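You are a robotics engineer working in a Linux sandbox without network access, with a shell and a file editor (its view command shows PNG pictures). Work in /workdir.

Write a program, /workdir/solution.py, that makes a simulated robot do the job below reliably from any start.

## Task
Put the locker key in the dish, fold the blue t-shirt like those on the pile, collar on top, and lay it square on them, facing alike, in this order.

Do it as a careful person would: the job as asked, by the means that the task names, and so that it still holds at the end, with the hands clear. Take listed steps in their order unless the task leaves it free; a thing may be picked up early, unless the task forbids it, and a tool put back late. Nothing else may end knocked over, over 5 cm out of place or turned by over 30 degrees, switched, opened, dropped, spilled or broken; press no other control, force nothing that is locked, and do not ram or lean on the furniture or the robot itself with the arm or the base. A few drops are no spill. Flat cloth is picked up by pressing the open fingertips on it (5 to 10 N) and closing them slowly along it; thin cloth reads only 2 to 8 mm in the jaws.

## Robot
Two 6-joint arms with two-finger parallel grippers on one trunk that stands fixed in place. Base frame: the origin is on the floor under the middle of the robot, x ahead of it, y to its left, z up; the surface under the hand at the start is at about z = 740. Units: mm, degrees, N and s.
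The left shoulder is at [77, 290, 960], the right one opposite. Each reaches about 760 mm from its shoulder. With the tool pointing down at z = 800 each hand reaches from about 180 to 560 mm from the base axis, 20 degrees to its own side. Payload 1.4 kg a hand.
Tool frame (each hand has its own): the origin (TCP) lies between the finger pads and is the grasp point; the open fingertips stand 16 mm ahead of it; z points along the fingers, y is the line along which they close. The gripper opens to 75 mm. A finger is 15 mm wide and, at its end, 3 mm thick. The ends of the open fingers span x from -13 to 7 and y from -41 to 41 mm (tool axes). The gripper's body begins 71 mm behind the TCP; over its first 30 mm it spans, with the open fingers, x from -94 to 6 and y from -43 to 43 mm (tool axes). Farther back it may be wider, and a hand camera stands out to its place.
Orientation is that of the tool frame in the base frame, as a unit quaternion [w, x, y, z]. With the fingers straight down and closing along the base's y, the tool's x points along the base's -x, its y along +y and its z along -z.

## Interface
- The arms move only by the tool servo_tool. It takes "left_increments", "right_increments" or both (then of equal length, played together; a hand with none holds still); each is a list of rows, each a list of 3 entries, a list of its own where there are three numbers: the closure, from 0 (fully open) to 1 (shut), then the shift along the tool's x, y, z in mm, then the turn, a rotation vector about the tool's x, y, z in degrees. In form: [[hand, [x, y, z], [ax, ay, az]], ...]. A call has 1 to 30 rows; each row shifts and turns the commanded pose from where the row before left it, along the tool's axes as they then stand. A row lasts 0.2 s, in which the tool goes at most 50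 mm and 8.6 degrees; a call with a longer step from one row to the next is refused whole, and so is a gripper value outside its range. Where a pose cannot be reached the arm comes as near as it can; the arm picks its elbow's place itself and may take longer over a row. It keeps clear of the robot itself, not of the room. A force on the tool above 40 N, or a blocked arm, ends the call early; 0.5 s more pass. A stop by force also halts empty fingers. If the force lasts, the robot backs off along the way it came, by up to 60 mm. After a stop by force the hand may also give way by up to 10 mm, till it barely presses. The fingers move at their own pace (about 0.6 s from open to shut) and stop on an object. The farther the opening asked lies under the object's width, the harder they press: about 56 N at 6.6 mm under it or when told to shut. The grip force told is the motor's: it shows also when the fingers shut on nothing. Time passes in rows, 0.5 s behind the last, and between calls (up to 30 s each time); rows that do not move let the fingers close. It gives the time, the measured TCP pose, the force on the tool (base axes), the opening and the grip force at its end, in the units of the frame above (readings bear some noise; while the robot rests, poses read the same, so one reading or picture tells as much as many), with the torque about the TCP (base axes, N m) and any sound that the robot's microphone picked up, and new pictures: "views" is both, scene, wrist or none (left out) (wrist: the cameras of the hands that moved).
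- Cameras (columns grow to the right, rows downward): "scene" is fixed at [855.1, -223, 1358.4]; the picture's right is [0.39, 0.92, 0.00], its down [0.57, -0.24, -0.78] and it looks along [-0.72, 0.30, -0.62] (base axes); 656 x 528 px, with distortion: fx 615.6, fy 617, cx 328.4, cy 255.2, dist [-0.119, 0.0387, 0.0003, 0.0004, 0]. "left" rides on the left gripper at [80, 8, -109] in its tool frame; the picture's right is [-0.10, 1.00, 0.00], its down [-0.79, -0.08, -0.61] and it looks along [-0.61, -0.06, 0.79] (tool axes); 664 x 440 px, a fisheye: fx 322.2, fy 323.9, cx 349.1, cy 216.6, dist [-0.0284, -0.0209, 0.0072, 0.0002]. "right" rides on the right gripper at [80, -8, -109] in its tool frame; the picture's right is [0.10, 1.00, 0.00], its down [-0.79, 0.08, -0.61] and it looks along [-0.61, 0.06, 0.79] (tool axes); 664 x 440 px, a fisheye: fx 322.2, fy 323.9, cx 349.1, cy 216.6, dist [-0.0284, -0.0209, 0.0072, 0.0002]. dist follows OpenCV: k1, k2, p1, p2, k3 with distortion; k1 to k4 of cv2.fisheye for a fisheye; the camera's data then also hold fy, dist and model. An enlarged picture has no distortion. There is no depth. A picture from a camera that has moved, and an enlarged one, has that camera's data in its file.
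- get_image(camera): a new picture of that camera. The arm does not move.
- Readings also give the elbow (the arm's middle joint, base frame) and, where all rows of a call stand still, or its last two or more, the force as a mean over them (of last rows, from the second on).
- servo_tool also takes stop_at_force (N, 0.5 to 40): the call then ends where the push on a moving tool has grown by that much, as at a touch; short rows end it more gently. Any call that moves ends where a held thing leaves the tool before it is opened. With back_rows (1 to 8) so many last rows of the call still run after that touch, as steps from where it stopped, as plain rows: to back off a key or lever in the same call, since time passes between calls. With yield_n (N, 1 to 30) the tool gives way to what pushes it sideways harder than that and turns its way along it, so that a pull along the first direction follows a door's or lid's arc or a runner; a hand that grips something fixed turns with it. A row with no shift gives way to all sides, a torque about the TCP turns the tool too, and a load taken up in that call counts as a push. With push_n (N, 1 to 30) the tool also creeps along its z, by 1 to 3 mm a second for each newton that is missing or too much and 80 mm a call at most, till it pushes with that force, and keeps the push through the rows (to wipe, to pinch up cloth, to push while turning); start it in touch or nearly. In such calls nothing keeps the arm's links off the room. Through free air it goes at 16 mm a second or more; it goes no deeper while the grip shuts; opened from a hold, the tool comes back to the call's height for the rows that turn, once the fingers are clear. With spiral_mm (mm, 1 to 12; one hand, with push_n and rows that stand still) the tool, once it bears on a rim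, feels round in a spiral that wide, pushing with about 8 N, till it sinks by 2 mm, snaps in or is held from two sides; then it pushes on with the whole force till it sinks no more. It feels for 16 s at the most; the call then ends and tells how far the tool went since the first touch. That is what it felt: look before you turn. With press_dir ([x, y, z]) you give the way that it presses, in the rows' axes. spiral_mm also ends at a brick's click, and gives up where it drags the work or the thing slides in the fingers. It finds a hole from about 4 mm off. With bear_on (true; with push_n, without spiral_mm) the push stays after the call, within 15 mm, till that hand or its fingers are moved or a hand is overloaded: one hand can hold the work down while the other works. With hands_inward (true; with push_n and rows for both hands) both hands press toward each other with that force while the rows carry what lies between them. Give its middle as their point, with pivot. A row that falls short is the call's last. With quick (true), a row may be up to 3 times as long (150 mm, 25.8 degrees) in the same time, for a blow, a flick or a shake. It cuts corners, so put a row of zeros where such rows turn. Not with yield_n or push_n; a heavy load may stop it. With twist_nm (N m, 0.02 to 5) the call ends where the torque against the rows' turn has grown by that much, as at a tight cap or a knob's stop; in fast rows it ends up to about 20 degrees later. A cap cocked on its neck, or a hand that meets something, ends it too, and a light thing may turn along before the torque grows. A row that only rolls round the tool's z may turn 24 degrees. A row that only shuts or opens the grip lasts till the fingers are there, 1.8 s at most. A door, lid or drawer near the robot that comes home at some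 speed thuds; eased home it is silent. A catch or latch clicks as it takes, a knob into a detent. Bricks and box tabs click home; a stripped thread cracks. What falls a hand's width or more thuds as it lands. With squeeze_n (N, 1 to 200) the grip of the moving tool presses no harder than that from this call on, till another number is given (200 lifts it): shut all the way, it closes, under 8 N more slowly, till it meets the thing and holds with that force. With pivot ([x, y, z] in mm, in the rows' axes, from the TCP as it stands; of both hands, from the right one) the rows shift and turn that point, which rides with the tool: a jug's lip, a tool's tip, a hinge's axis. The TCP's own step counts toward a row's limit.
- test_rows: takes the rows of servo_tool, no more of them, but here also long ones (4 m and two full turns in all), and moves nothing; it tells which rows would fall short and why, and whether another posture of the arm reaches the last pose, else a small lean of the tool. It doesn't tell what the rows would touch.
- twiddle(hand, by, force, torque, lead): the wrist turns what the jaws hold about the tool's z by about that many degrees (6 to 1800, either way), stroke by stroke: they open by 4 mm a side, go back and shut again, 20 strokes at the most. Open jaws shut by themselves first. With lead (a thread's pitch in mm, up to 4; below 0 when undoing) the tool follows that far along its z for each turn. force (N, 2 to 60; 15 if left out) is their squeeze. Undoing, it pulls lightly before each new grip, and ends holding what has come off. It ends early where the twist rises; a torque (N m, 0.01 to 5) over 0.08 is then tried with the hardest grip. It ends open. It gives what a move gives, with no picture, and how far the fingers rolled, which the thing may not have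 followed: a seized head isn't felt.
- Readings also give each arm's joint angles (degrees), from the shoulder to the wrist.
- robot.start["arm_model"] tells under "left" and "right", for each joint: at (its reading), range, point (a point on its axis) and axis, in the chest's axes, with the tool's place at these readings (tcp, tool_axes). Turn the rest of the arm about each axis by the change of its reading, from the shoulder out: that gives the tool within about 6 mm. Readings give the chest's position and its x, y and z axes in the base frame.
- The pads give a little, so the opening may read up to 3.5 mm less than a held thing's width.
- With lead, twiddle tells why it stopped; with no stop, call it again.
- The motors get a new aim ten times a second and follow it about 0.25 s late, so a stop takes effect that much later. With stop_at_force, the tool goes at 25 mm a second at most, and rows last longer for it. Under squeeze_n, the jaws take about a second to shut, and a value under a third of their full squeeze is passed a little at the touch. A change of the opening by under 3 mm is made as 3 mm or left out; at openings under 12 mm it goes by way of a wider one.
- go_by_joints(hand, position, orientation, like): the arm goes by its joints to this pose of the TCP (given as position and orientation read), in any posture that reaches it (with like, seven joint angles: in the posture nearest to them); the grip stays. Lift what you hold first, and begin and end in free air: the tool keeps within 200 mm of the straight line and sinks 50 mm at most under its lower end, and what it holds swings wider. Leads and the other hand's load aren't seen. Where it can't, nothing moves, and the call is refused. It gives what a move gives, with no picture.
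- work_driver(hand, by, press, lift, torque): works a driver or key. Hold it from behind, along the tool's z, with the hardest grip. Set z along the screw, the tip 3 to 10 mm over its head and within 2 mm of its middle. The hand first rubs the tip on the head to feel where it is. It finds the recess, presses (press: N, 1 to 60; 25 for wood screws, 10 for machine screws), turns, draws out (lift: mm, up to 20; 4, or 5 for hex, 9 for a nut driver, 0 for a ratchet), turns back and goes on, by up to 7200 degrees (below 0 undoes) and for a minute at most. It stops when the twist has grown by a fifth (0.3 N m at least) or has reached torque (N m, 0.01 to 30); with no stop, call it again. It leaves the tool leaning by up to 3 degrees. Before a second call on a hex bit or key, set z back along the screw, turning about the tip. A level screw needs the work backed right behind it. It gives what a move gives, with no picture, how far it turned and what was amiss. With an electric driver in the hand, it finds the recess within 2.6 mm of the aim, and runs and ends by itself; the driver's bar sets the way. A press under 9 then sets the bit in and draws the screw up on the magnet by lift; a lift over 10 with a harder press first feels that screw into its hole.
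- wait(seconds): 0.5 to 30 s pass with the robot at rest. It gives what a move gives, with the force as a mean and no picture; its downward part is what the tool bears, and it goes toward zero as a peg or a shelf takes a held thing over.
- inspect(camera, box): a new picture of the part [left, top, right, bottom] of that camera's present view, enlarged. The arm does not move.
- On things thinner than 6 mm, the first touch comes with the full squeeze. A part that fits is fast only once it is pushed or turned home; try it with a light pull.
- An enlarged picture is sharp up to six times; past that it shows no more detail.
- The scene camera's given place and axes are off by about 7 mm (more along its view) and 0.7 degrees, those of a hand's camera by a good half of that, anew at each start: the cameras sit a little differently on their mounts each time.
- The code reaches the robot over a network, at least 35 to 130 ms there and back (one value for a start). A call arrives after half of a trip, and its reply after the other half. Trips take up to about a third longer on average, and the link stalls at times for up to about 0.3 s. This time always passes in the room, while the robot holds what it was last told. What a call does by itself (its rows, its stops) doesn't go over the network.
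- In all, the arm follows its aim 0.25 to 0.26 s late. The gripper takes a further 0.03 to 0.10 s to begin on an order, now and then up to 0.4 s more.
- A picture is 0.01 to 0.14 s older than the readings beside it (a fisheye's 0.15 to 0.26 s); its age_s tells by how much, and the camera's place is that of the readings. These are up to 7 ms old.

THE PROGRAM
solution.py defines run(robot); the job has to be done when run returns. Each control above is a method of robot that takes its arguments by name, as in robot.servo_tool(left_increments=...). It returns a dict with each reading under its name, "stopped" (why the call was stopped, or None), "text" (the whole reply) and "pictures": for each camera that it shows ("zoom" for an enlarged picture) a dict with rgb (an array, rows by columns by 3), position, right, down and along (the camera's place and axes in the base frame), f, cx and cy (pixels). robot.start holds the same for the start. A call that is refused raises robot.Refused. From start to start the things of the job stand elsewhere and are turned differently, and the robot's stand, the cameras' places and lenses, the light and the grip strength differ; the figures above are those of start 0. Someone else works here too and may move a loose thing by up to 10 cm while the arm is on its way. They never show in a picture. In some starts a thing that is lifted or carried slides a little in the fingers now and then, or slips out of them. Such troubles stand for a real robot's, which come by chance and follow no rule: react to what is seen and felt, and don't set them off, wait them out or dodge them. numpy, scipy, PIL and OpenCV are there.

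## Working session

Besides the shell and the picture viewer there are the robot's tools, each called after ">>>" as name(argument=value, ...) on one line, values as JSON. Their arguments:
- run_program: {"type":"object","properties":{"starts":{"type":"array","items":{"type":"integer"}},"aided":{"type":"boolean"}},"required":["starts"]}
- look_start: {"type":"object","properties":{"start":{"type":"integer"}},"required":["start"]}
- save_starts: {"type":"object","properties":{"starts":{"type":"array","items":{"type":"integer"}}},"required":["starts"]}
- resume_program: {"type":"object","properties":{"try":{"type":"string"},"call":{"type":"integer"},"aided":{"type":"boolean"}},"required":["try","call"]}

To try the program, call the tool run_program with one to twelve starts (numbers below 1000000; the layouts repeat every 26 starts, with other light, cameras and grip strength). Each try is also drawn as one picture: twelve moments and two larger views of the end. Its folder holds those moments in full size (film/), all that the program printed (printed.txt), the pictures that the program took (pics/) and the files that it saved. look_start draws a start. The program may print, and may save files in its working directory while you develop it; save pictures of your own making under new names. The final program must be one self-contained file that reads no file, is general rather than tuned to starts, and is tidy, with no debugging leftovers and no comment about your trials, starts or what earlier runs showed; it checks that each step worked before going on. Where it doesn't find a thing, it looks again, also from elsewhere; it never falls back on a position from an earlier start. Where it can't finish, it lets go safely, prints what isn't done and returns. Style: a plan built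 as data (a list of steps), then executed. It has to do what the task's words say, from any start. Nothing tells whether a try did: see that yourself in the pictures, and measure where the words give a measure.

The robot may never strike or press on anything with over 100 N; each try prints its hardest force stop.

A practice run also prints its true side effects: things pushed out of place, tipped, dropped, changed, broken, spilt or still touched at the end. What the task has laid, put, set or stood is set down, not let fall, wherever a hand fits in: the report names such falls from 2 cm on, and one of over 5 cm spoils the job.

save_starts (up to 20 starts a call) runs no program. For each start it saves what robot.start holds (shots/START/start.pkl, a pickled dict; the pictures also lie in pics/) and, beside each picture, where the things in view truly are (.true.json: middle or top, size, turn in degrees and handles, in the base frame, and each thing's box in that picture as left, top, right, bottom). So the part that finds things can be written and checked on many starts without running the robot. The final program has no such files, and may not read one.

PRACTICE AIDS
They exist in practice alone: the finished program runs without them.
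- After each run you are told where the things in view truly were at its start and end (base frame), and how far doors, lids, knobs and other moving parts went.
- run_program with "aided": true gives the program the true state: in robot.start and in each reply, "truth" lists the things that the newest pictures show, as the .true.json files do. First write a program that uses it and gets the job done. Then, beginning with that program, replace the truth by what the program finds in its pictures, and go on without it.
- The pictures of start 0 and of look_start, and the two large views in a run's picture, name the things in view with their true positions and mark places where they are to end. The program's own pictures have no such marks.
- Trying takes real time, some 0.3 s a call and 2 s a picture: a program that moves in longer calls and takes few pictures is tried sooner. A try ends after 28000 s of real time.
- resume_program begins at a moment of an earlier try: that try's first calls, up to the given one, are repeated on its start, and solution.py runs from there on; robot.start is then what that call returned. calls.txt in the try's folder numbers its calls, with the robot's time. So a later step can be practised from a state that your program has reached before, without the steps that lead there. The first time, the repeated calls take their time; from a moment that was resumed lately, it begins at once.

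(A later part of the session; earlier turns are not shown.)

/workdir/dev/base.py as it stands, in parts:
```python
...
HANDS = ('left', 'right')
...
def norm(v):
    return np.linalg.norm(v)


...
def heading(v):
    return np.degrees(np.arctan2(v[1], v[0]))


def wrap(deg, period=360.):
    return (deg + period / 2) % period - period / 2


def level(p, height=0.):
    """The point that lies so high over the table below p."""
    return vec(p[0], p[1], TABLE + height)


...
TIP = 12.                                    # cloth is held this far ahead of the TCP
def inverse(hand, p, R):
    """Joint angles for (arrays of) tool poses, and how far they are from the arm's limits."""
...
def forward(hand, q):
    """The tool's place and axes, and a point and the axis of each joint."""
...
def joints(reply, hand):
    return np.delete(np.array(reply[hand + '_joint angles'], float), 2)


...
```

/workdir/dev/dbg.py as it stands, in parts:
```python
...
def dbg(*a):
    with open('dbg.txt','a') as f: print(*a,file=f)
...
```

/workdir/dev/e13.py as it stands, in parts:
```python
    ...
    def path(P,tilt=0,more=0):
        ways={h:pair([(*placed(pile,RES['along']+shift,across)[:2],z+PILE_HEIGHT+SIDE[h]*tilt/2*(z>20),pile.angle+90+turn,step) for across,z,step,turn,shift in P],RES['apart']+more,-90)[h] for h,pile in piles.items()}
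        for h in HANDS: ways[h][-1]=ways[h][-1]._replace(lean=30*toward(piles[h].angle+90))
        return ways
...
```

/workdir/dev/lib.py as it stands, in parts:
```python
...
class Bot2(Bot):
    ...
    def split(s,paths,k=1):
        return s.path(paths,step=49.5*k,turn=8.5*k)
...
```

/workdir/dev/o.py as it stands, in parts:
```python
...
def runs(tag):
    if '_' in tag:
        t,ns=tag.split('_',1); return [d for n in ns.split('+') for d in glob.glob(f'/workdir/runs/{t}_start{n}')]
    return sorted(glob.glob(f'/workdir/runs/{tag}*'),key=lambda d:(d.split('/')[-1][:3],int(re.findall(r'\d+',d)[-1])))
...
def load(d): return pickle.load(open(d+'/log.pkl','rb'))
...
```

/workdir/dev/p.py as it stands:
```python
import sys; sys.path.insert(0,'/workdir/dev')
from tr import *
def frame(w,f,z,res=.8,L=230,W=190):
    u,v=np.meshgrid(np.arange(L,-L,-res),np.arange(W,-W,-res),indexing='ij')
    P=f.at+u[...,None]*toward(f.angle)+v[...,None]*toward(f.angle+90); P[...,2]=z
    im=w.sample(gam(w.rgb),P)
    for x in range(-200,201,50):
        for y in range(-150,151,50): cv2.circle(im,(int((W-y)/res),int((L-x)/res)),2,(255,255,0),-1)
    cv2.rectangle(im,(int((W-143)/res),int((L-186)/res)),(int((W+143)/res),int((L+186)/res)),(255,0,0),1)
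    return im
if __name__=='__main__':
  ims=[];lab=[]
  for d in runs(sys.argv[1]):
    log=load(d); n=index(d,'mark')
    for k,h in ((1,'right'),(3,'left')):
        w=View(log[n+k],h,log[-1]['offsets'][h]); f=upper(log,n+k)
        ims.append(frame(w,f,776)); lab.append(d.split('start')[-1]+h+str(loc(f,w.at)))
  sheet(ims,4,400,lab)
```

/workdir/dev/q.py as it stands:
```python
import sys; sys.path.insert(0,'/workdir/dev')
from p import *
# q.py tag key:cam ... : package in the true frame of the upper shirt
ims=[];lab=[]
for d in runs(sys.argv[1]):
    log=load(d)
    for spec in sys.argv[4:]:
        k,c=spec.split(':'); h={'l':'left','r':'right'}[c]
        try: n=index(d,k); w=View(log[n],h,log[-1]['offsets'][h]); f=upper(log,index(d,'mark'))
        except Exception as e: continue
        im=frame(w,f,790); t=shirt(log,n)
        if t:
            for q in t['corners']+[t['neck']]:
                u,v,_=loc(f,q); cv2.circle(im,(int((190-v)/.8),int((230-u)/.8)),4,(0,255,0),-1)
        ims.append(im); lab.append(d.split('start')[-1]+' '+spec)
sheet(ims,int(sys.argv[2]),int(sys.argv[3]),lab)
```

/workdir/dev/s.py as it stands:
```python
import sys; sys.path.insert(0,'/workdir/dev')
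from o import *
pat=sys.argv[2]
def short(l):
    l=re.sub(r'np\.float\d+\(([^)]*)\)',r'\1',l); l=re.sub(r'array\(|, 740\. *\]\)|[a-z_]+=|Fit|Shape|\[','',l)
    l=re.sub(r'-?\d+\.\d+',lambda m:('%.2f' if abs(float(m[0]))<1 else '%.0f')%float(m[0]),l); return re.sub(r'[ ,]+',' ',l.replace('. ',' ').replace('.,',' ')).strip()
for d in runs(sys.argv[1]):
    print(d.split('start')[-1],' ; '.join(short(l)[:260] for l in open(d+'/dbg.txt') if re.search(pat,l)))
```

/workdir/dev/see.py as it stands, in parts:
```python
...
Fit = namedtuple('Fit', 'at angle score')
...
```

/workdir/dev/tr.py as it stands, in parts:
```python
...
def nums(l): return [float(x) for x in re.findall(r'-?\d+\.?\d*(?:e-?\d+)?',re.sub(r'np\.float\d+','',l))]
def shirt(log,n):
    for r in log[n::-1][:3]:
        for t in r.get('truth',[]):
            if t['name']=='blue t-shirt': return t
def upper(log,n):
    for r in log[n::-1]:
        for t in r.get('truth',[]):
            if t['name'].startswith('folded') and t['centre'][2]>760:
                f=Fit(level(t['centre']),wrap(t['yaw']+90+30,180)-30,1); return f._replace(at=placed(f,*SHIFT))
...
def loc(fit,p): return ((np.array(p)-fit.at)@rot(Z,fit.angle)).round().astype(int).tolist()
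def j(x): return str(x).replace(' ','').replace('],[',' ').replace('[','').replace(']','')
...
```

```bash
cd /workdir; python3 dev/tr.py 036 f | grep -v laid0; python3 dev/s.py 036 'TROUBLE|STOP|UNREACH|^inward|^reach|^laid '; python3 dev/q.py 036 6 330 'label:r'
```

```text
1248 laid -171,128 -169,-145 139,-142 162,127 | neck 154,-3,41 | top 42 hem 94,95
1250 laid -171,144 -168,-134 142,-149 139,154 | neck 164,-15,41 | top 55 hem 98,115
1254 laid -170,131 -176,-139 143,-143 133,149 | neck 163,-5,41 | top 51 hem 126,127
1256 laid -154,150 -177,-130 142,-136 130,145 | neck 153,-6,41 | top 57 hem 60,88
1258 laid -153,132 -175,-132 142,-146 157,131 | neck 158,-8,41 | top 52 hem 140,127
1260 laid -132,170 -164,-129 150,-135 166,143 | neck 168,-11,42 | top 45 hem 154,108
1262 laid -120,140 -157,-133 147,-147 158,148 | neck 171,-10,41 | top 55 hem 153,138
1266 laid -179,144 -175,-126 155,-140 153,135 | neck 153,0,51 | top 45 hem 129,135
1268 laid -185,123 -171,-135 138,-147 134,131 | neck 157,-8,41 | top 57 hem 78,93
1270 laid -115,157 -180,-126 140,-138 164,130 | neck 151,-9,47 | top 49 hem 148,142
1248 reach 136 180 -4 ; inward 4 ; laid -14 32 8 9]
1250 reach 133 188 -8 ; inward -4 ; laid -13 20 4 33]
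1252 TROUBLE the left hand has no cloth ; TROUBLE the dish is not in sight
1254 reach 130 186 -5 ; inward 6 ; laid -13 16 9 21 ]
1256 reach 127 190 -5 ; inward 2 ; laid -14 11 -4 28]
1258 reach 124 199 -7 ; inward -4 ; laid -14 19 4 27]
1260 reach 136 179 -3 ; inward 16 ; laid -13 16 8 42] ; STOP the arm stopped: stopped in row 3 (right hand): the force on the tool passed its limit at 40 N (the readings are from after the stop); the commanded pose is now the measured one
1262 reach 121 192 -8 ; inward -14 ; laid -14 16 25 46] ; TROUBLE a part of the shirt sticks out ; laid -14 16 6 30]
1263 TROUBLE the arm stopped: out of reach ; TROUBLE the arm stopped: out of reach ; TROUBLE the arm stopped: out of reach
1266 reach 113 198 -5 ; inward -2 ; laid -14 14 6 29]
1268 reach 130 183 -6 ; inward 2 ; laid -15 19 -0.60 16] ; UNREACH 268 -353 775])] ; UNREACH 268 -353 775])] ; UNREACH 268 -353 775])] ; UNREACH 268 -353 775])] ; TROUBLE the arm stopped: out of reach ; TROUBLE the arm stopped: stopped in row 23 (right hand): the arm was blocked (arm near the robot's body); the commanded pose is now the measured one
1270 reach 122 188 -0.69 ; inward 14 ; laid -8 14 8 37] ; STOP the arm stopped: stopped in row 3 (right hand): the force on the tool passed its limit at 40 N (the readings are from after the stop); the commanded pose is now the measured one
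```

View /workdir/view/s.png

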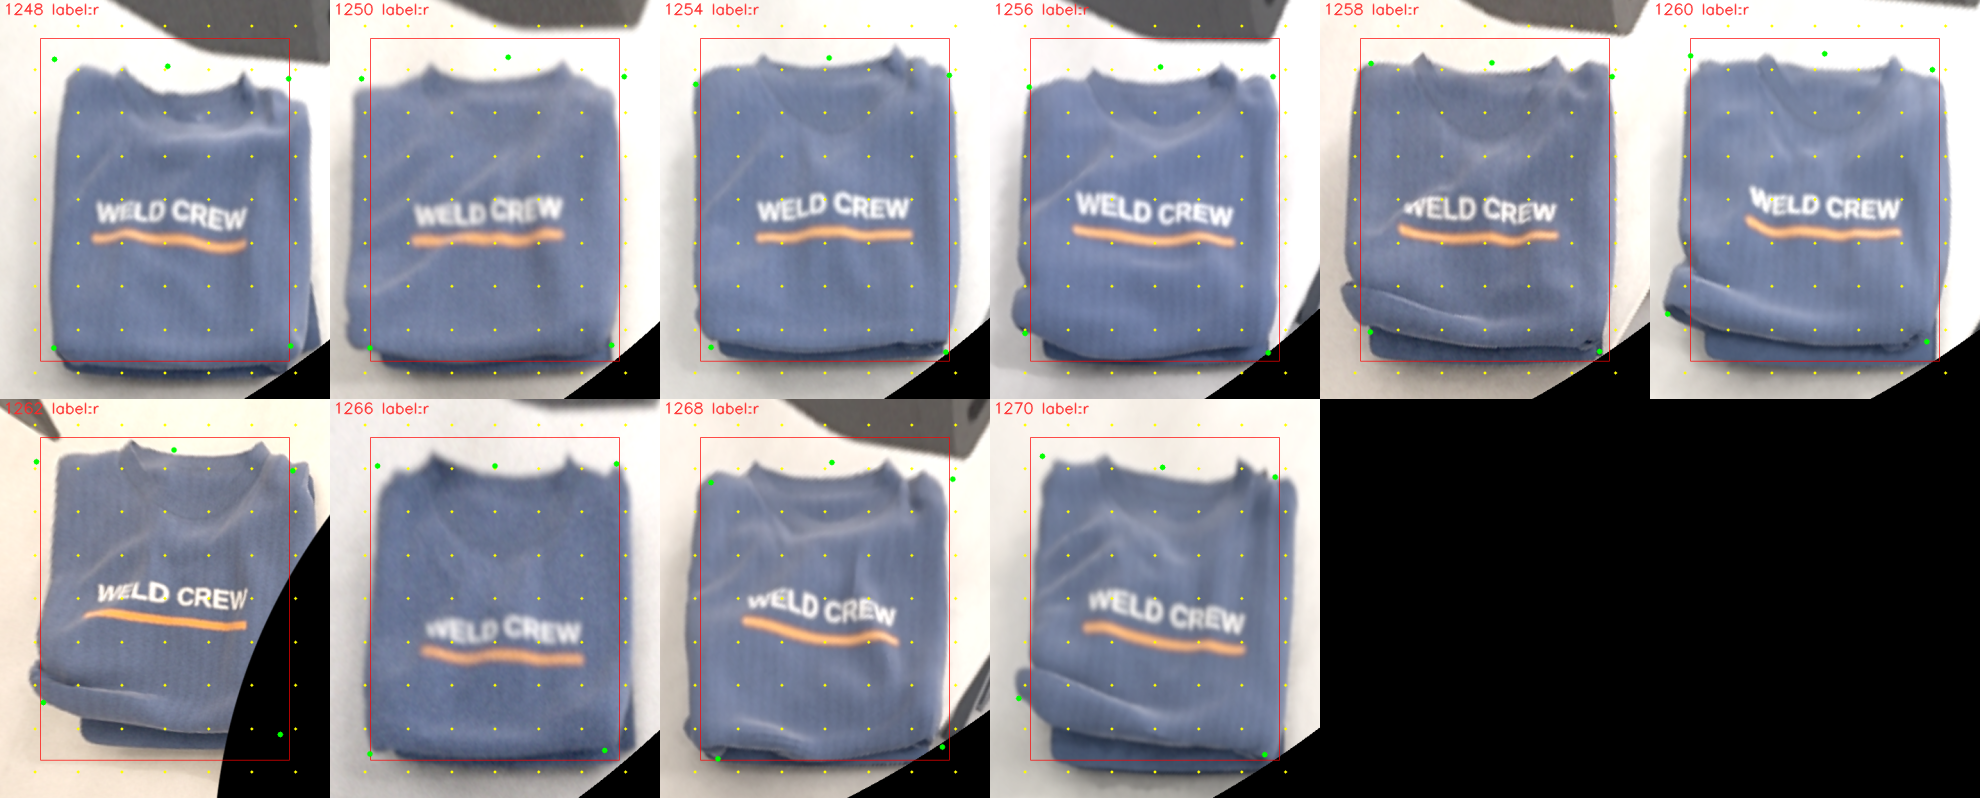

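```bash
cd /workdir; cat > dev/pl.py <<'E'
import sys; sys.path.insert(0,'/workdir/dev')
from tr import *
def tipr(r,h,off):
    p,R=forward(h,joints(r,h)+off[h])[:2]; return p+TIP*R[:,2]
def tipc(r,h,off):
    p,R=forward(h,inverse(h,*r['cmd'][h])[0]+off[h])[:2]; return p+TIP*R[:,2]
for tag in sys.argv[1].split(','):
  for d in runs(tag):
    log=load(d); D={}
    for l in open(d+'/dbg.txt'):
        if l[0]=='#': n=int(l[1:].split()[0])
        for k in ('half ','close','reach','gaps','laid0','mark','choice','inward'):
            if l.startswith(k): D[k.strip()]=nums(l); D['n'+k.strip()]=n
    if 'laid0' not in D: continue
    off=log[-1]['offsets']; f=upper(log,D['nmark']); t=shirt(log,D['nlaid0']); c=np.array([loc(f,p)[:2] for p in t['corners']])
    t=shirt(log,D['nhalf']); C=np.array(sorted(t['corners'],key=lambda p:p[0])[:2]); C=C[np.argsort(-C[:,1])]
    cf=Fit(level(C.mean(0)),heading(C[0]-C[1])-90,1); g=D['ngaps']
    A,B=(tipr(log[g],h,off) for h in HANDS); top=log[g+2]; T=[tipr(top,h,off) for h in HANDS]; Tc=[tipc(top,h,off) for h in HANDS]
    print(d.split('start')[1],'RL',j(c[0].tolist()),'A',j(loc(cf,A)),'B',j(loc(cf,B)),'len %.0f read+%.0f cmd+%.0f dz %.0f'%(norm(B-A),norm(T[1]-T[0])-norm(B-A),norm(Tc[1]-Tc[0])-norm(B-A),T[0][2]-T[1][2]),'gaps',D['gaps'],[log[g+2][h+'_finger_gap'] for h in HANDS],'ch',j([int(x) for x in D['choice']]),'cr %.0f'%cf.angle,'neck',j(loc(cf,t['neck'])[:2]),'hem',j([loc(cf,p)[0] for p in t['own_corners'][:2]]))
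E
python3 dev/pl.py 035,036
```

```text
956 RL -148,124 A 28,-164,10 B 307,-132,9 len 280 read+-5 cmd+10 dz -13 gaps [6.2, 6.5] [5.0, 6.2] ch -14,25,-2,32 cr -6 neck 339,1 hem 299,314
985 RL -171,124 A 9,-138,9 B 294,-134,11 len 286 read+3 cmd+7 dz 3 gaps [5.5, 6.2] [4.5, 5.0] ch -7,14,-7,32 cr -7 neck 342,-6 hem 292,315
994 RL -156,122 A -1,-149,8 B 292,-130,13 len 294 read+-1 cmd+14 dz 5 gaps [4.6, 8.0] [1.9, 7.6] ch -6,14,-6,34 cr -7 neck 329,0 hem 311,297
1022 RL -163,137 A 4,-143,11 B 285,-113,13 len 282 read+-11 cmd+11 dz -9 gaps [5.5, 6.5] [4.6, 6.2] ch -15,25,-3,32 cr -6 neck 338,9 hem 314,288
1084 RL -153,124 A 4,-156,11 B 269,-122,8 len 268 read+-1 cmd+16 dz -11 gaps [6.7, 6.7] [4.0, 6.1] ch -1,25,-1,34 cr -6 neck 341,18 hem 301,268
1092 RL -181,131 A 3,-152,10 B 290,-146,11 len 287 read+-2 cmd+16 dz -15 gaps [5.0, 8.7] [4.7, 8.1] ch -5,14,-5,32 cr -5 neck 339,-14 hem 277,310
1121 RL -151,113 A 21,-155,13 B 273,-130,11 len 253 read+-2 cmd+7 dz -4 gaps [4.4, 8.0] [4.1, 4.8] ch -2,25,-2,30 cr -6 neck 347,11 hem 296,289
1151 RL -168,129 A 9,-165,14 B 307,-132,11 len 299 read+-11 cmd+-3 dz -8 gaps [7.8, 5.8] [4.2, 3.8] ch -3,25,-3,40 cr -4 neck 344,-6 hem 288,318
1179 RL -193,132 A -7,-125,-19 B 279,-138,10 len 287 read+-8 cmd+9 dz -11 gaps [1.3, 7.0] [1.3, 6.7] ch -6,14,-6,32 cr -5 neck 354,-5 hem 267,280
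1207 RL -210,135 A 6,-145,10 B 296,-144,13 len 291 read+-7 cmd+17 dz -23 gaps [3.8, 6.5] [3.6, 6.3] ch -6,14,-6,34 cr -5 neck 347,-14 hem 278,309
1235 RL -174,111 A 12,-147,10 B 274,-139,10 len 262 read+-17 cmd+-2 dz -10 gaps [4.5, 5.6] [4.2, 5.2] ch -7,14,-7,26 cr -7 neck 355,0 hem 287,278
1248 RL -173,127 A 5,-158,11 B 276,-148,9 len 271 read+-7 cmd+-3 dz 2 gaps [5.0, 5.9] [4.2, 5.5] ch -4,25,-4,32 cr -4 neck 345,-9 hem 249,295
1250 RL -171,144 A -1,-139,9 B 275,-139,12 len 276 read+-15 cmd+5 dz -7 gaps [4.0, 5.8] [3.8, 5.2] ch -8,14,-8,28 cr -7 neck 339,-20 hem 292,284
1254 RL -170,131 A 9,-143,10 B 295,-124,10 len 287 read+-18 cmd+5 dz -12 gaps [6.7, 6.2] [5.3, 5.3] ch -5,14,-5,34 cr -8 neck 334,12 hem 306,313
1256 RL -154,150 A 14,-140,10 B 310,-127,12 len 297 read+-23 cmd+-3 dz -15 gaps [5.6, 4.0] [5.2, 3.6] ch -5,14,-5,38 cr -6 neck 338,11 hem 326,314
1258 RL -153,132 A 4,-142,6 B 298,-137,11 len 293 read+-7 cmd+8 dz -12 gaps [3.8, 7.8] [3.7, 7.2] ch -7,14,-7,32 cr -7 neck 333,5 hem 320,314
1260 RL -132,170 A -2,-148,11 B 274,-127,12 len 277 read+-12 cmd+-3 dz -11 gaps [4.2, 6.1] [3.7, 4.8] ch -3,14,-3,30 cr -6 neck 326,6 hem 327,288
1262 RL -121,140 A -1,-159,11 B 287,-149,10 len 288 read+-19 cmd+-0 dz -13 gaps [3.6, 5.3] [3.3, 5.0] ch -8,14,-8,32 cr -7 neck 333,2 hem 305,293
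1266 RL -180,144 A 7,-138,10 B 307,-122,11 len 300 read+-15 cmd+3 dz -20 gaps [6.5, 5.5] [6.0, 5.1] ch -5,14,-5,38 cr -5 neck 324,11 hem 315,332
1268 RL -186,123 A 24,-143,9 B 305,-132,11 len 281 read+-19 cmd+-0 dz -18 gaps [5.6, 4.7] [5.3, 4.3] ch -6,14,-6,32 cr -7 neck 341,1 hem 309,314
1270 RL -115,157 A 11,-148,12 B 305,-117,11 len 295 read+-1 cmd+2 dz 2 gaps [4.0, 4.7] [4.0, 4.3] ch -1,25,-1,38 cr -5 neck 324,3 hem 317,332
```

```bash
cd /workdir; awk '/== take_hem/{f=1} f' runs/036_start1252/dbg.txt | cut -c1-260 | head -24; echo; awk '/== take_hem/{f=1} f' runs/036_start1263/dbg.txt | cut -c1-420 | head -14
```

```text
== take_hem
#34 t=74.4 (3s) r | l [ 307  431 1260] e[ 1  1 -4] F[2 0 0] g75.0 | r [ 358 -114 1106] e[0 0 0] F[ 0  0 -1] g72.8  
corner Fit(at=array([330., 176., 740.]), angle=-84.0, score=0.8821552991867065)
#35 t=77.1 (2s)  | l [ 307  431 1260] e[ 1  2 -4] F[ 1 -1 -1] g75.0 | r [358 144 825] e[-1 -2  5] F[ -7 -11  -1] g44.8  
#36 t=80.9 (31s)  | l [ 307  431 1260] e[ 1  2 -4] F[ 0  0 -1] g75.0 | r [361 145 758] e[11 12 29] F[1 1 8] g3.1  
gaps [3.1]
== spread
#37 t=84.3 (37s)  | l [ 307  431 1260] e[ 1  1 -4] F[ 1 -1  0] g75.0 | r [ 359 -227  812] e[ 1 -1 -2] F[ 4  3 -2] g3.1  
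#38 t=86.0 (21s) l | l [ 307  431 1263] e[ 1  2 -1] F[ 0  0 -2] g75.0 | r [ 359 -227  811] e[ 0 -1 -2] F[ 2  2 -1] g3.1  
corner Fit(at=array([502., 208., 740.]), angle=-29.0, score=0.7931491732597351)
#39 t=89.1 (35s)  | l [526 171 823] e[2 2 1] F[-9  4 -1] g45.1 | r [ 359 -227  811] e[ 0 -1 -2] F[ 3  2 -1] g3.1  
#40 t=92.2 (33s)  | l [522 167 759] e[ 7 -5 21] F[ 1 -1  8] g1.4 | r [ 359 -227  811] e[ 0 -1 -2] F[ 3  3 -1] g3.1  
gaps [1.4]
#41 t=97.7 (56s)  | l [ 321  361 1458] e[ 3 -2 -7] F[0 0 5] g0.8 | r [ 326  -99 1433] e[  1   5 -13] F[ 0 -1  0] g2.8  
TROUBLE the left hand has no cloth
#42 t=103.4 (48s)  | l [ 335  321 1332] e[  17  -42 -134] F[ 1 -2 -6] g0.8 | r [398  34 899] e[ 67 133  85] F[-1  0  2] g2.8 stopped in row 23 (right hand): the arm was blocked; the commanded pose is now the measured one ['stops so far: 1', 'stopped in row 23 
#43 t=105.8 (18s)  | l [ 333  318 1319] e[  16  -45 -146] F[ 1 -3 -6] g0.8 | r [406  50 835] e[ 4  9 22] F[-3  2  9] g2.8  ['stops so far: 1']
#44 t=109.2 (20s)  | l [ 342  329 1351] e[  24  -34 -115] F[ 1 -1 -3] g0.8 | r [393  16 915] e[ -7 -23 -27] F[7 7 2] g33.9  ['stops so far: 1']
#45 t=111.2 (19s)  | l [ 278  378 1212] e[-30 -43 -77] F[ 3 -1  4] g65.5 | r [393  16 916] e[ -8 -23 -27] F[2 2 0] g33.9  ['left hand out of reach, approached as far as the arm can: row 7 (row 7: joint 4 at its end (1 is at the shoulder); short by 8.0 mm and 3
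#46 t=112.5 (9s)  | l [ 276  380 1201] e[-30 -50 -62] F[ 1 -1  3] g74.5 | r [393  16 916] e[ -8 -23 -27] F[3 3 0] g33.9  ['left hand out of reach, approached as far as the arm can: row 1 (row 1: joint 4 at its end (1 is at the shoulder); short by 18.0 mm and 5
#47 t=115.7 (2s)  | l [ 276  380 1201] e[-30 -50 -62] F[ 1 -1  2] g74.5 | r [ 292 -415 1281] e[ 0 19 36] F[ 0  1 -6] g74.8  ['stops so far: 1']
== pile_back
== dish_back
#48 t=119.3 (15s) l | l [311 372 802] e[-137 -114  -89] F[-2 -1  1] g74.5 | r [ 291 -415 1281] e[-1 18 36] F[ 1  1 -4] g74.8  ['stops so far: 1']

== take_hem
#24 t=58.3 (3s) r | l [ 307  432 1252] e[ 4  3 -3] F[ 0 -1 -1] g74.9 | r [ 263  -92 1116] e[1 0 0] F[-1 -1 -2] g74.9  
corner Fit(at=array([232., 266., 740.]), angle=-87.0, score=0.8685907125473022)
#25 t=61.4 (2s)  | l [ 307  432 1252] e[ 4  3 -3] F[ 1  0 -1] g74.9 | r [255 260 829] e[2 1 5] F[2 7 1] g44.8  
#26 t=62.4 (1s)  | l [ 307  432 1252] e[ 4  3 -3] F[ 1 -1 -1] g74.9 | r [255 260 808] e[ 2  1 20] F[ 0 -3  1] g44.8  ["right hand out of reach, approached as far as the arm can: row 2 (row 2: the arm would meet the robot's body; short by 14.0 mm and 1.0 degrees)"]
#27 t=63.2 (1s)  | l [ 307  432 1252] e[ 4  3 -3] F[ 1 -2 -2] g74.9 | r [255 260 808] e[ 2  1 38] F[ 0 -2  1] g44.8  ["right hand out of reach, approached as far as the arm can: row 1 (row 1: the arm would meet the robot's body; short by 18.0 mm and 1.0 degrees)"]
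#28 t=63.9 (1s)  | l [ 307  432 1252] e[ 4  3 -3] F[ 0 -2  0] g74.9 | r [255 260 808] e[ 2  1 50] F[-1 -2  0] g44.8  ["right hand out of reach, approached as far as the arm can: row 1 (row 1: the arm would meet the robot's body; short by 11.0 mm and 0.0 degrees)"]
#29 t=64.7 (1s)  | l [ 307  432 1252] e[ 4  3 -3] F[0 0 0] g74.9 | r [255 260 808] e[ 6 10 66] F[-1 -2  1] g44.8  ["right hand out of reach, approached as far as the arm can: row 1 (row 1: the arm would meet the robot's body; short by 18.0 mm and 2.0 degrees)"]
TROUBLE the arm stopped: out of reach
#30 t=66.4 (2s)  | l [ 307  432 1252] e[ 4  3 -3] F[ 0  0 -1] g74.9 | r [254 259 924] e[  0   1 -16] F[ 2 10  2] g44.8  
#31 t=67.2 (0s)  | l [ 307  432 1252] e[ 4  3 -3] F[ 1 -2  0] g74.9 | r [254 259 923] e[  0   1 -17] F[2 5 1] g44.8  
#32 t=71.3 (3s)  | l [ 307  432 1252] e[ 4  3 -3] F[1 0 0] g74.9 | r [ 300 -426 1257] e[-4  1 -1] F[ 1  2 -4] g74.9  
== take_hem
#33 t=75.2 (4s) r | l [ 307  433 1252] e[ 4  3 -2] F[1 0 0] g74.9 | r [ 260  -91 1113] e[-2  1 -3] F[ 0  0 -1] g74.9  
```

```bash
cd /workdir; python3 dev/pl.py 027 | cut -c1-150; python3 dev/q.py 027 6 300 'laid0:r'; ls -d runs/02[89]* runs/03[0-4]* | tr '\n' ' '; grep -h "g0\.[0-9] \|g0\.[0-9]$" runs/036_start1248/dbg.txt | grep -o "g0\.[0-9]" | sort | uniq -c
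```

```text
625 RL -195,130 A 16,-150,11 B 295,-166,10 len 280 read+-18 cmd+-11 dz -4 gaps [6.6, 5.2] [6.3, 4.9] ch -10,14,-10,34 cr -4 neck 348,-36 hem 249,283
652 RL -168,121 A 17,-160,11 B 285,-153,7 len 268 read+-17 cmd+-4 dz -9 gaps [6.5, 6.5] [5.9, 4.9] ch -7,14,-7,28 cr -7 neck 338,-21 hem 281,310
680 RL -174,109 A 8,-160,13 B 288,-149,9 len 280 read+-28 cmd+-24 dz -9 gaps [3.8, 4.2] [3.5, 3.8] ch -7,14,-7,30 cr -8 neck 337,-10 hem 299,271
707 RL -182,126 A 25,-149,10 B 312,-147,13 len 287 read+-27 cmd+-14 dz -18 gaps [6.8, 4.4] [3.2, 4.2] ch -6,14,-6,34 cr -5 neck 348,-15 hem 268,309
734 RL -142,150 A 7,-140,10 B 291,-146,10 len 284 read+-26 cmd+-5 dz -17 gaps [3.7, 7.8] [3.3, 7.4] ch -8,14,-8,32 cr -6 neck 331,-13 hem 316,312
762 RL -155,146 A 3,-139,12 B 284,-147,8 len 281 read+-15 cmd+1 dz -11 gaps [8.5, 6.2] [4.0, 6.0] ch -10,14,-10,26 cr -8 neck 351,-15 hem 279,302
790 RL -183,135 A 22,-143,11 B 298,-159,10 len 276 read+-10 cmd+8 dz -13 gaps [8.1, 8.3] [3.5, 5.1] ch -11,14,-11,30 cr -7 neck 337,-27 hem 287,337
818 RL -167,125 A 5,-168,13 B 283,-179,9 len 279 read+-19 cmd+-9 dz -9 gaps [3.5, 7.7] [3.4, 4.3] ch -9,14,-9,30 cr -5 neck 344,-47 hem 237,328
846 RL -170,131 A 4,-165,11 B 278,-155,8 len 275 read+-14 cmd+3 dz -16 gaps [5.8, 4.0] [5.8, 4.0] ch -7,14,-7,28 cr -7 neck 339,-5 hem 288,311
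873 RL -158,126 A 12,-165,9 B 281,-149,10 len 269 read+6 cmd+18 dz -9 gaps [6.3, 5.5] [5.7, 5.2] ch -3,25,-3,32 cr -4 neck 353,-20 hem 273,288
902 RL -182,111 A 9,-150,10 B 293,-162,10 len 284 read+-6 cmd+10 dz -13 gaps [3.7, 3.8] [3.4, 3.7] ch -10,14,-10,32 cr -6 neck 342,-24 hem 295,319
929 RL -193,120 A 17,-141,9 B 295,-154,10 len 279 read+-1 cmd+2 dz -5 gaps [8.4, 5.6] [4.8, 5.0] ch -9,14,-9,34 cr -5 neck 354,-19 hem 257,292
runs/028_start873 runs/029_start873 runs/030_start873 runs/031_start873 runs/032_start873 runs/033_start873 runs/034_start873      63 g0.0
```

```bash
cd /workdir; for s in 1258 1268; do awk '/== fetch_pile/{f=1} f' runs/036_start$s/dbg.txt | grep -v "^#\|^creep" | grep "^pile\|^at\|^push \|^drag\|^==\|^label\|TROUBLE" | sed 's/array(//g; s/np.float64//g; s/, 740\.[ ]*\])//g; s/\([0-9]\.[0-9]\)[0-9]*/\1/g' | cut -c1-170; echo; done; cat > dev/ph.py <<'E'
import sys; sys.path.insert(0,'/workdir/dev')
from tr import *
for d in runs(sys.argv[1]):
    log=load(d); P=[[t for t in r.get('truth',[]) if t['name'].startswith('folded')] for r in log]
    out=[]
    for z in (769,749):
        Q=[(i,t) for i,p in enumerate(P) for t in p if abs(t['centre'][2]-z)<6]
        if Q: a,b=Q[0][1],Q[-1][1]; out.append('#%d %s %d -> #%d %s %d: %.0f mm %.0f deg'%(Q[0][0],j(a['centre'][:2]),a['yaw'],Q[-1][0]-len(log),j(b['centre'][:2]),b['yaw'],norm(np.subtract(a['centre'],b['centre'])),wrap(b['yaw']-a['yaw'],180)))
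    print(d.split('start')[1],' | '.join(out))
E
python3 dev/ph.py 036
```

```text
== fetch_pile
pile ([ 540., -480.,  740.]), 0.0) Fit(at=[ 506.1, -568.1,  740. ]), angle=(-8.2), score=(160.2))
drag [-126.  120.  230.]
pile ([ 535.9, -396.8,  740. ]), (-58.1)) Fit(at=[ 491.6, -354.9,  740. ]), angle=(-61.3), score=(164.3))
at ([ 514.1, -396.2,  740. ]), (-61.3)) ([ 502., -350.,  740.]), -62.0)
drag [  0. 165.  45.]
pile ([ 503.6, -352.9,  740. ]), (-61.3)) Fit(at=[ 477.7, -306.7,  740. ]), angle=(-60.2), score=(165.8))
at ([ 501. , -347.5,  740. ]), (-60.2)) ([ 502., -350.,  740.]), -62.0)
== fold_in_half
== fold_onto_pile
pile ([ 501. , -347.5,  740. ]), (-60.2)) Fit(at=[ 477.5, -306.7,  740. ]), angle=(-60.3), score=(165.4))
== smooth_collar
== check_pile
pile ([ 500.7, -347.6,  740. ]), (-60.3)) Fit(at=[ 478.3, -304. ,  740. ]), angle=(-61.6), score=(164.4))
label Fit(at=[49., -1.,  0.]), angle=(1.2), score=1.0)
== pile_back
pile ([ 500.7, -347.6,  740. ]), (-60.3)) Fit(at=[ 479. , -303.6,  740. ]), angle=(-61.7), score=(165.6))
push [-176.    0.  -20.  130.] 2.9 75.2 [  3.3 -19.7   0. ]
pile ([ 555.7, -463.5,  740. ]), (-29.2)) Fit(at=[ 531.2, -428.9,  740. ]), angle=(-32.8), score=(144.0))
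at ([ 571.8, -456.3,  740. ]), (-31.5)) ([ 552.6, -574.8,  740. ]), (-8.2))
push [-72. 136. -90. 100.] 0.5 58.3 [ 7.8 -6.8  0. ]
pile ([ 542.6, -550.6,  740. ]), (-2.8)) Fit(at=[ 501. , -547.7,  740. ]), angle=(-5.6), score=(152.7))
at ([ 549.7, -553.6,  740. ]), (-4.3)) ([ 552.6, -574.8,  740. ]), (-8.2))
== dish_back
pile ([ 549.7, -553.6,  740. ]), (-4.3)) Fit(at=[ 500.4, -548.5,  740. ]), angle=(-5.6), score=(150.4))

== fetch_pile
pile ([ 540., -480.,  740.]), 0.0) Fit(at=[ 512. , -431.7,  740. ]), angle=(9.3), score=(163.5))
drag [-126.   90.  119.]
pile ([ 566.6, -338.9,  740. ]), (-20.5)) Fit(at=[ 512.4, -309.9,  740. ]), angle=(-22.9), score=(163.8))
at ([ 555.7, -328.2,  740. ]), (-22.9)) ([ 502., -350.,  740.]), -62.0)
drag [111. -90. 119.]
pile ([ 500.9, -403.3,  740. ]), (-49.2)) Fit(at=[ 476.9, -379.8,  740. ]), angle=(-49.9), score=(163.2))
at ([ 507.2, -415.8,  740. ]), (-49.9)) ([ 502., -350.,  740.]), -62.0)
drag [-126.  150.   62.]
pile ([ 493.6, -359.3,  740. ]), (-57.7)) Fit(at=[ 463.5, -313.6,  740. ]), angle=(-56.7), score=(164.7))
at ([ 489.3, -352.9,  740. ]), (-56.7)) ([ 502., -350.,  740.]), -62.0)
== fold_in_half
== fold_onto_pile
pile ([ 489.3, -352.9,  740. ]), (-56.7)) Fit(at=[ 462.5, -313.8,  740. ]), angle=(-56.7), score=(163.7))
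== smooth_collar
== check_pile
pile ([ 488.3, -353.1,  740. ]), (-56.7)) Fit(at=[ 462.8, -318.4,  740. ]), angle=(-64.5), score=(151.7))
label Fit(at=[42.3,  8.1,  0. ]), angle=(7.8), score=1.0)
== pile_back
pile ([ 488.3, -353.1,  740. ]), (-56.7)) Fit(at=[ 464.1, -317.8,  740. ]), angle=(-64.8), score=(152.5))
push [-176. -101.  -20.   45.] 2.8 77.2 [  4.5 -19.5   0. ]
pile ([ 509.5, -392.5,  740. ]), (-29.1)) Fit(at=[ 483.5, -362. ,  740. ]), angle=(-42.0), score=(138.9))
pile ([ 509.5, -392.5,  740. ]), (-29.1)) Fit(at=[ 480.1, -376.3,  740. ]), angle=(-38.8), score=(170.8))
at ([ 518.1, -396.5,  740. ]), (-31.0)) ([ 558.3, -424. ,  740. ]), (9.3))
push [-176. -101.  -20.   45.] 1.7 -134.4 [ 18.2 -17.5   0. ]
TROUBLE the arm stopped: out of reach
== pile_back
pile ([ 518.1, -396.5,  740. ]), (-31.0)) Fit(at=[ 483.8, -363.1,  740. ]), angle=(-41.9), score=(140.3))
push [-128.  136. -110.   27.] 2.4 53.2 [-6.5 -4.7  0. ]
pile ([ 501.8, -404. ,  740. ]), (-16.4)) Fit(at=[ 465.9, -393.3,  740. ]), angle=(-27.5), score=(134.7))
pile ([ 501.8, -404. ,  740. ]), (-16.4)) Fit(at=[ 463.9, -405.4,  740. ]), angle=(-26.1), score=(167.2))
at ([ 505.5, -416.8,  740. ]), (-18.2)) ([ 558.3, -424. ,  740. ]), (9.3))
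push [-176. -101.    0.   59.] 3.0 -147.0 [19.  -6.3  0. ]
TROUBLE the arm stopped: stopped in row 23 (right hand): the arm was blocked (arm near the robot's body); the commanded pose is now the measured one
== dish_back
pile ([ 505.5, -416.8,  740. ]), (-18.2)) Fit(at=[ 467.2, -393.5,  740. ]), angle=(-27.3), score=(135.4))
pile ([ 505.5, -416.8,  740. ]), (-18.2)) Fit(at=[ 464.1, -405.1,  740. ]), angle=(-25.9), score=(166.5))

1248 #5 488.0,-553.0 -84 -> #-13 506.0,-547.0 -93: 19 mm -9 deg | #5 504.0,-553.0 -86 -> #-13 513.0,-559.0 -97: 11 mm -11 deg
1250 #5 475.0,-369.0 -88 -> #-13 492.0,-382.0 -76: 21 mm 12 deg | #5 493.0,-374.0 -90 -> #-13 502.0,-384.0 -82: 13 mm 8 deg
1252 #5 548.0,-534.0 -84 -> #-26 548.0,-534.0 -84: 0 mm 0 deg | #5 564.0,-535.0 -87 -> #-26 564.0,-535.0 -87: 0 mm 0 deg
1254 #0 624.0,-412.0 -84 -> #-14 607.0,-418.0 -86: 18 mm -2 deg | #0 640.0,-413.0 -87 -> #-14 623.0,-427.0 -93: 22 mm -6 deg
1256 #5 537.0,-429.0 -88 -> #-1 533.0,-420.0 -93: 10 mm -5 deg | #5 555.0,-435.0 -91 -> #-1 538.0,-432.0 -100: 17 mm -9 deg
1258 #5 556.0,-585.0 -98 -> #-13 544.0,-555.0 -96: 32 mm 2 deg | #5 570.0,-596.0 -101 -> #-13 539.0,-545.0 -106: 60 mm -5 deg
1260 #0 514.0,-426.0 -82 -> #-13 521.0,-418.0 -93: 11 mm -11 deg | #0 530.0,-423.0 -84 -> #-13 533.0,-430.0 -97: 8 mm -13 deg
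1262 #5 495.0,-542.0 -101 -> #-1 499.0,-549.0 -96: 8 mm 5 deg | #5 509.0,-550.0 -104 -> #-1 502.0,-555.0 -102: 9 mm 2 deg
1263 #5 488.0,-429.0 -73 -> #-53 488.0,-429.0 -73: 0 mm 0 deg | #5 503.0,-432.0 -75 -> #-53 503.0,-432.0 -75: 0 mm 0 deg
1266 #5 555.0,-393.0 -90 -> #-13 561.0,-403.0 -97: 12 mm -7 deg | #5 573.0,-401.0 -92 -> #-13 571.0,-415.0 -106: 14 mm -14 deg
1268 #5 553.0,-434.0 -80 -> #-1 503.0,-417.0 -111: 53 mm -31 deg | #5 569.0,-429.0 -83 -> #-1 509.0,-419.0 -117: 61 mm -34 deg
1270 #5 472.0,-413.0 -95 -> #-13 488.0,-403.0 -99: 19 mm -4 deg | #5 488.0,-428.0 -97 -> #-13 498.0,-413.0 -102: 18 mm -5 deg
```

View /workdir/view/s.png

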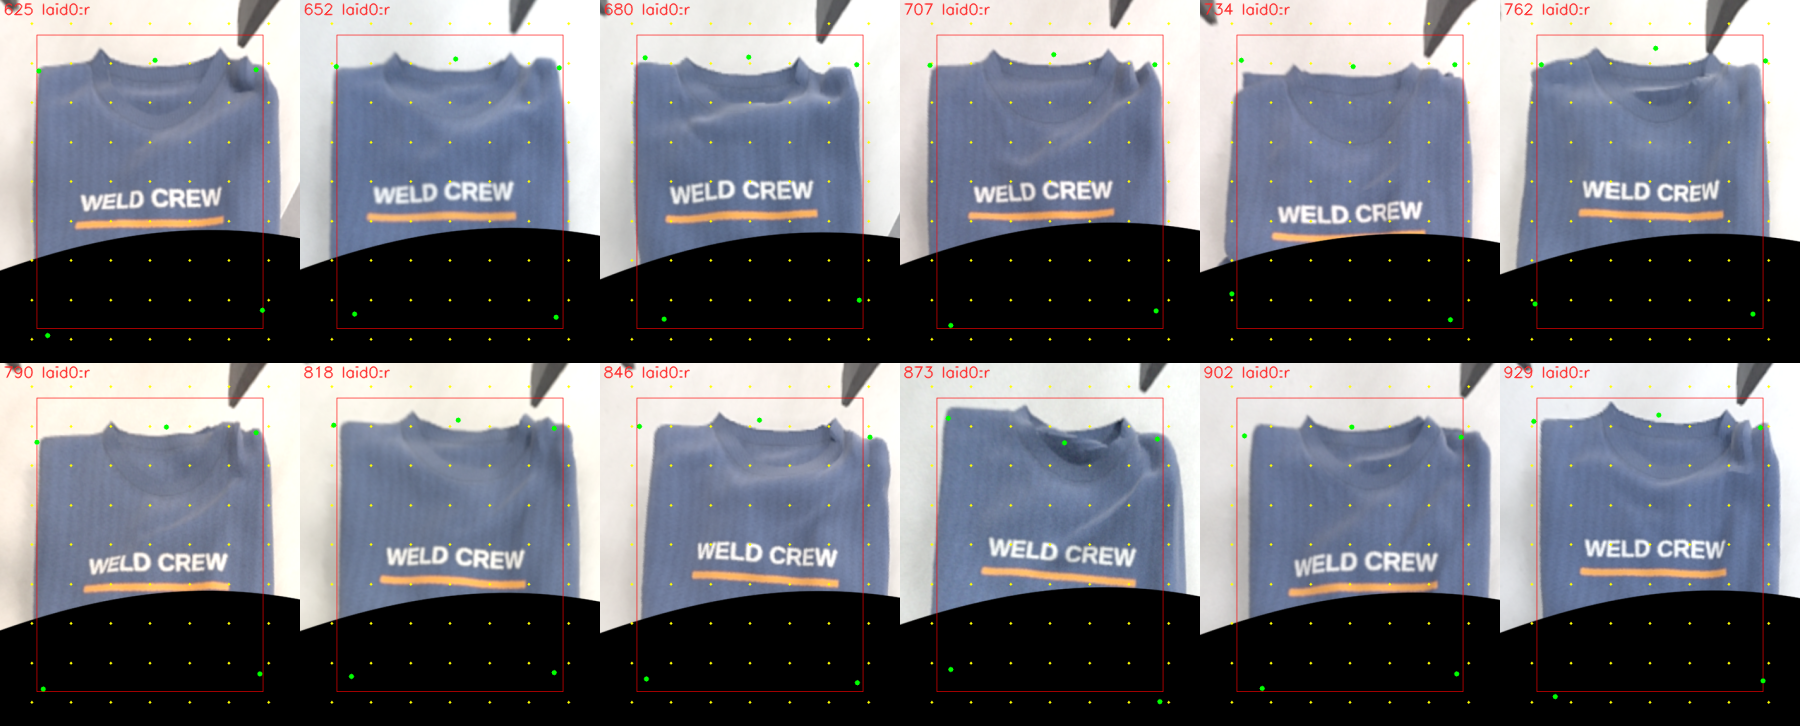

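```bash
cd /workdir; cat > dev/ps.py <<'E'
import sys; sys.path.insert(0,'/workdir/dev')
from tr import *
for tag in sys.argv[1].split(','):
  for d in runs(tag):
    log=load(d); out=[]; last=''; first=None
    for l in open(d+'/dbg.txt'):
        if l[0]=='#': n=int(l[1:].split()[0])
        if l.startswith(('drag','push ')): v=nums(l); last=l[0]+j([int(x) for x in v[:3 if l[0]=='d' else 4]])
        if l.startswith('pile ') and n<len(log):
            P=sorted([t for t in log[n].get('truth',[]) if t['name'].startswith('folded')],key=lambda t:-t['centre'][2])
            if len(P)==2 and (last or first is None):
                f=Fit(level(P[0]['centre']),wrap(P[0]['yaw']+90+30,180)-30,1); r=np.r_[loc(f,P[1]['centre'])[:2],wrap(P[1]['yaw']-P[0]['yaw'],180)].astype(int)
                if first is None: first=r
                else: out.append(last+'>'+j((r-first).tolist()))
                last=''
    print(d.split('start')[1],j(first.tolist()) if first is not None else '',' '.join(out))
E
python3 dev/ps.py 035,036
```

```text
956  
985  
994  
1022  
1055  
1084  
1092  
1121  
1151  
1179  
1207  
1235  
1248  
1250  
1252  
1254  
1256 -3,-6,-6 p-17,136,-90,35>9,-6,-1
1258  
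1260 10,-7,-4 
1262 19,-20,2 p-176,0,-20,77>-24,9,-6 p-72,136,-90,100>-21,24,-7 p-17,136,-110,35>-15,14,-8
1263  
1266  
1268 5,-5,-5 p-128,136,-110,27>1,5,-1 p-176,-101,0,59>1,5,-1
1270  
```

```bash
cd /workdir; cat > dev/ps.py <<'E'
import sys; sys.path.insert(0,'/workdir/dev')
from tr import *
for tag in sys.argv[1].split(','):
  for d in runs(tag):
    log=load(d); out=[]; last=''; first=None
    for l in open(d+'/dbg.txt'):
        if l.startswith(('drag','push ')): v=nums(l); last+=' '+l[0]+j([int(x) for x in v[:3 if l[0]=='d' else 4]])
        if l.startswith('== smooth'): last+=' L'
        if l[0]=='#':
            n=int(l[1:].split()[0])
            if n>=len(log) or not log[n].get('pictures'): continue
            P=sorted([t for t in log[n].get('truth',[]) if t['name'].startswith('folded')],key=lambda t:-t['centre'][2])
            if len(P)==2 and (last or first is None):
                f=Fit(level(P[0]['centre']),wrap(P[0]['yaw']+90+30,180)-30,1); r=np.r_[loc(f,P[1]['centre'])[:2],wrap(P[1]['yaw']-P[0]['yaw'],180)].astype(int)
                if first is None: first=r
                else: out.append(last+' >['+j((r-first).tolist())+']')
                last=''
    print(d.split('start')[1],j(first.tolist()) if first is not None else '',''.join(out))
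E
python3 dev/ps.py 035,036;  python3 - <<'E'
import sys; sys.path.insert(0,'/workdir/dev')
from tr import *
log=load(runs('036_1258')[0])
for i,r in enumerate(log):
    if r.get('pictures'): print(i,''.join(k[0] for k in r['pictures']),[(t['centre'],t['yaw']) for t in r['truth'] if t['name'][0]=='f'])
E
```

```text
956 17,2,-3  d-126,90,119 d111,-90,119 d-126,150,86 >[-5,-17,2] L >[-5,-17,2]
985 16,-1,-2  d-126,135,230 d-126,75,119 d0,75,32 >[-6,-18,2] L >[-6,-18,2]
994 16,-3,-3  d-126,120,119 d111,-105,119 d-126,120,86 >[6,-15,5] L >[6,-15,5]
1022 18,-7,-3  d-126,105,119 d-126,45,86 d111,-105,86 d0,150,32 >[-17,-10,4] L >[-17,-10,4]
1055 13,-7,-2 
1084 18,-8,-2  d111,-120,119 d-126,120,166 d111,60,32 >[-8,-4,0] L >[-8,-4,0]
1092 16,-2,-2  d-126,105,166 d-126,105,119 d111,90,32 >[-5,-15,2] L >[-5,-15,2]
1121 16,-2,-2  d111,-105,119 d-126,120,230 d111,120,45 >[4,-14,4] L >[4,-14,4]
1151 16,-4,-3  d-126,75,119 d111,-75,86 d-126,105,62 >[-9,-11,4] L >[-9,-11,4]
1179 16,1,-3  d-126,105,119 d111,-75,119 d-126,135,86 >[-5,-15,2] L >[-5,-15,2]
1207 16,0,-2  d-126,105,166 d111,-135,62 d-126,75,86 d0,105,23 >[-5,-17,5] L >[-5,-17,5]
1235 16,1,-2  d-126,105,166 d111,-135,86 d-126,90,62 >[-6,-16,2] L >[-6,-16,2]
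1248 16,-2,-2  d-126,105,166 d-126,105,119 d111,75,45 >[5,-19,11] L >[5,-19,11]
1250 18,-6,-2  d111,-105,119 d-126,90,166 d111,120,32 >[-8,-8,3] L >[-8,-8,3]
1252 16,-3,-3 
1254 16,-3,-3  d-126,135,119 d111,-90,119 d-126,135,86 d0,105,23 >[-3,-7,3] L >[-3,-7,3]
1256 18,-7,-3  d-126,105,119 d111,-90,86 d-126,105,62 >[-8,-8,2] L >[-8,-8,2] p-176,-50,-20,77 >[-21,1,-3] p-128,136,-110,27 p38,-136,70,45 p-17,136,-90,35 >[-12,-5,-4]
1258 15,-9,-3  d-126,120,230 d0,165,45 >[0,-7,3] L >[0,-7,3]
1260 16,1,-2  d-126,105,119 d111,-75,86 d-126,105,86 d111,90,32 >[-6,-15,1] L >[-6,-15,1] p-176,-101,-20,45 p-128,136,-110,45 >[-6,-8,-2]
1262 15,-5,-3  d-126,120,230 d0,90,62 d111,75,23 >[5,-15,5] L >[5,-15,5] p-176,0,-20,77 >[-20,-6,-1] p-72,136,-90,100 >[-17,9,-2] p-17,136,-110,35 >[-11,-1,-3]
1263 13,-7,-2 
1266 18,-8,-2  d111,-105,119 d-126,120,166 >[3,-13,4] L >[3,-13,4]
1268 17,2,-3  d-126,90,119 d111,-90,119 d-126,150,62 >[-6,-13,2] L >[-6,-13,2] p-176,-101,-20,45 >[-12,-7,-2] p-176,-101,-20,45 p-128,136,-110,27 >[-11,-2,-3] p-176,-101,0,59 >[-11,-2,-3]
1270 17,-14,-2  d-126,60,166 d111,-105,62 d-126,165,32 >[-11,-2,2] L >[-12,-2,2]
0 srl []
1 rl []
2 rl []
3 rl []
4 rl []
5 r [([556.0, -585.0, 769.0], -98.0), ([570.0, -596.0, 749.0], -101.0)]
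14 r []
15 l []
21 l []
26 l []
32 l []
34 r []
35 r []
39 l [([556.0, -585.0, 769.0], -98.0), ([570.0, -596.0, 749.0], -101.0)]
47 r []
51 r []
55 r []
56 rl []
62 r []
63 r [([501.0, -356.0, 769.0], -150.0), ([495.0, -377.0, 749.0], -150.0)]
65 l [([501.0, -356.0, 769.0], -150.0), ([495.0, -377.0, 749.0], -150.0)]
66 rl []
67 rl [([501.0, -356.0, 769.0], -150.0), ([495.0, -377.0, 749.0], -150.0)]
76 r [([501.0, -356.0, 769.0], -150.0), ([495.0, -377.0, 749.0], -150.0)]
80 r []
81 r []
97 r []
110 r []
112 l []
118 l []
120 rl []
121 r []
```

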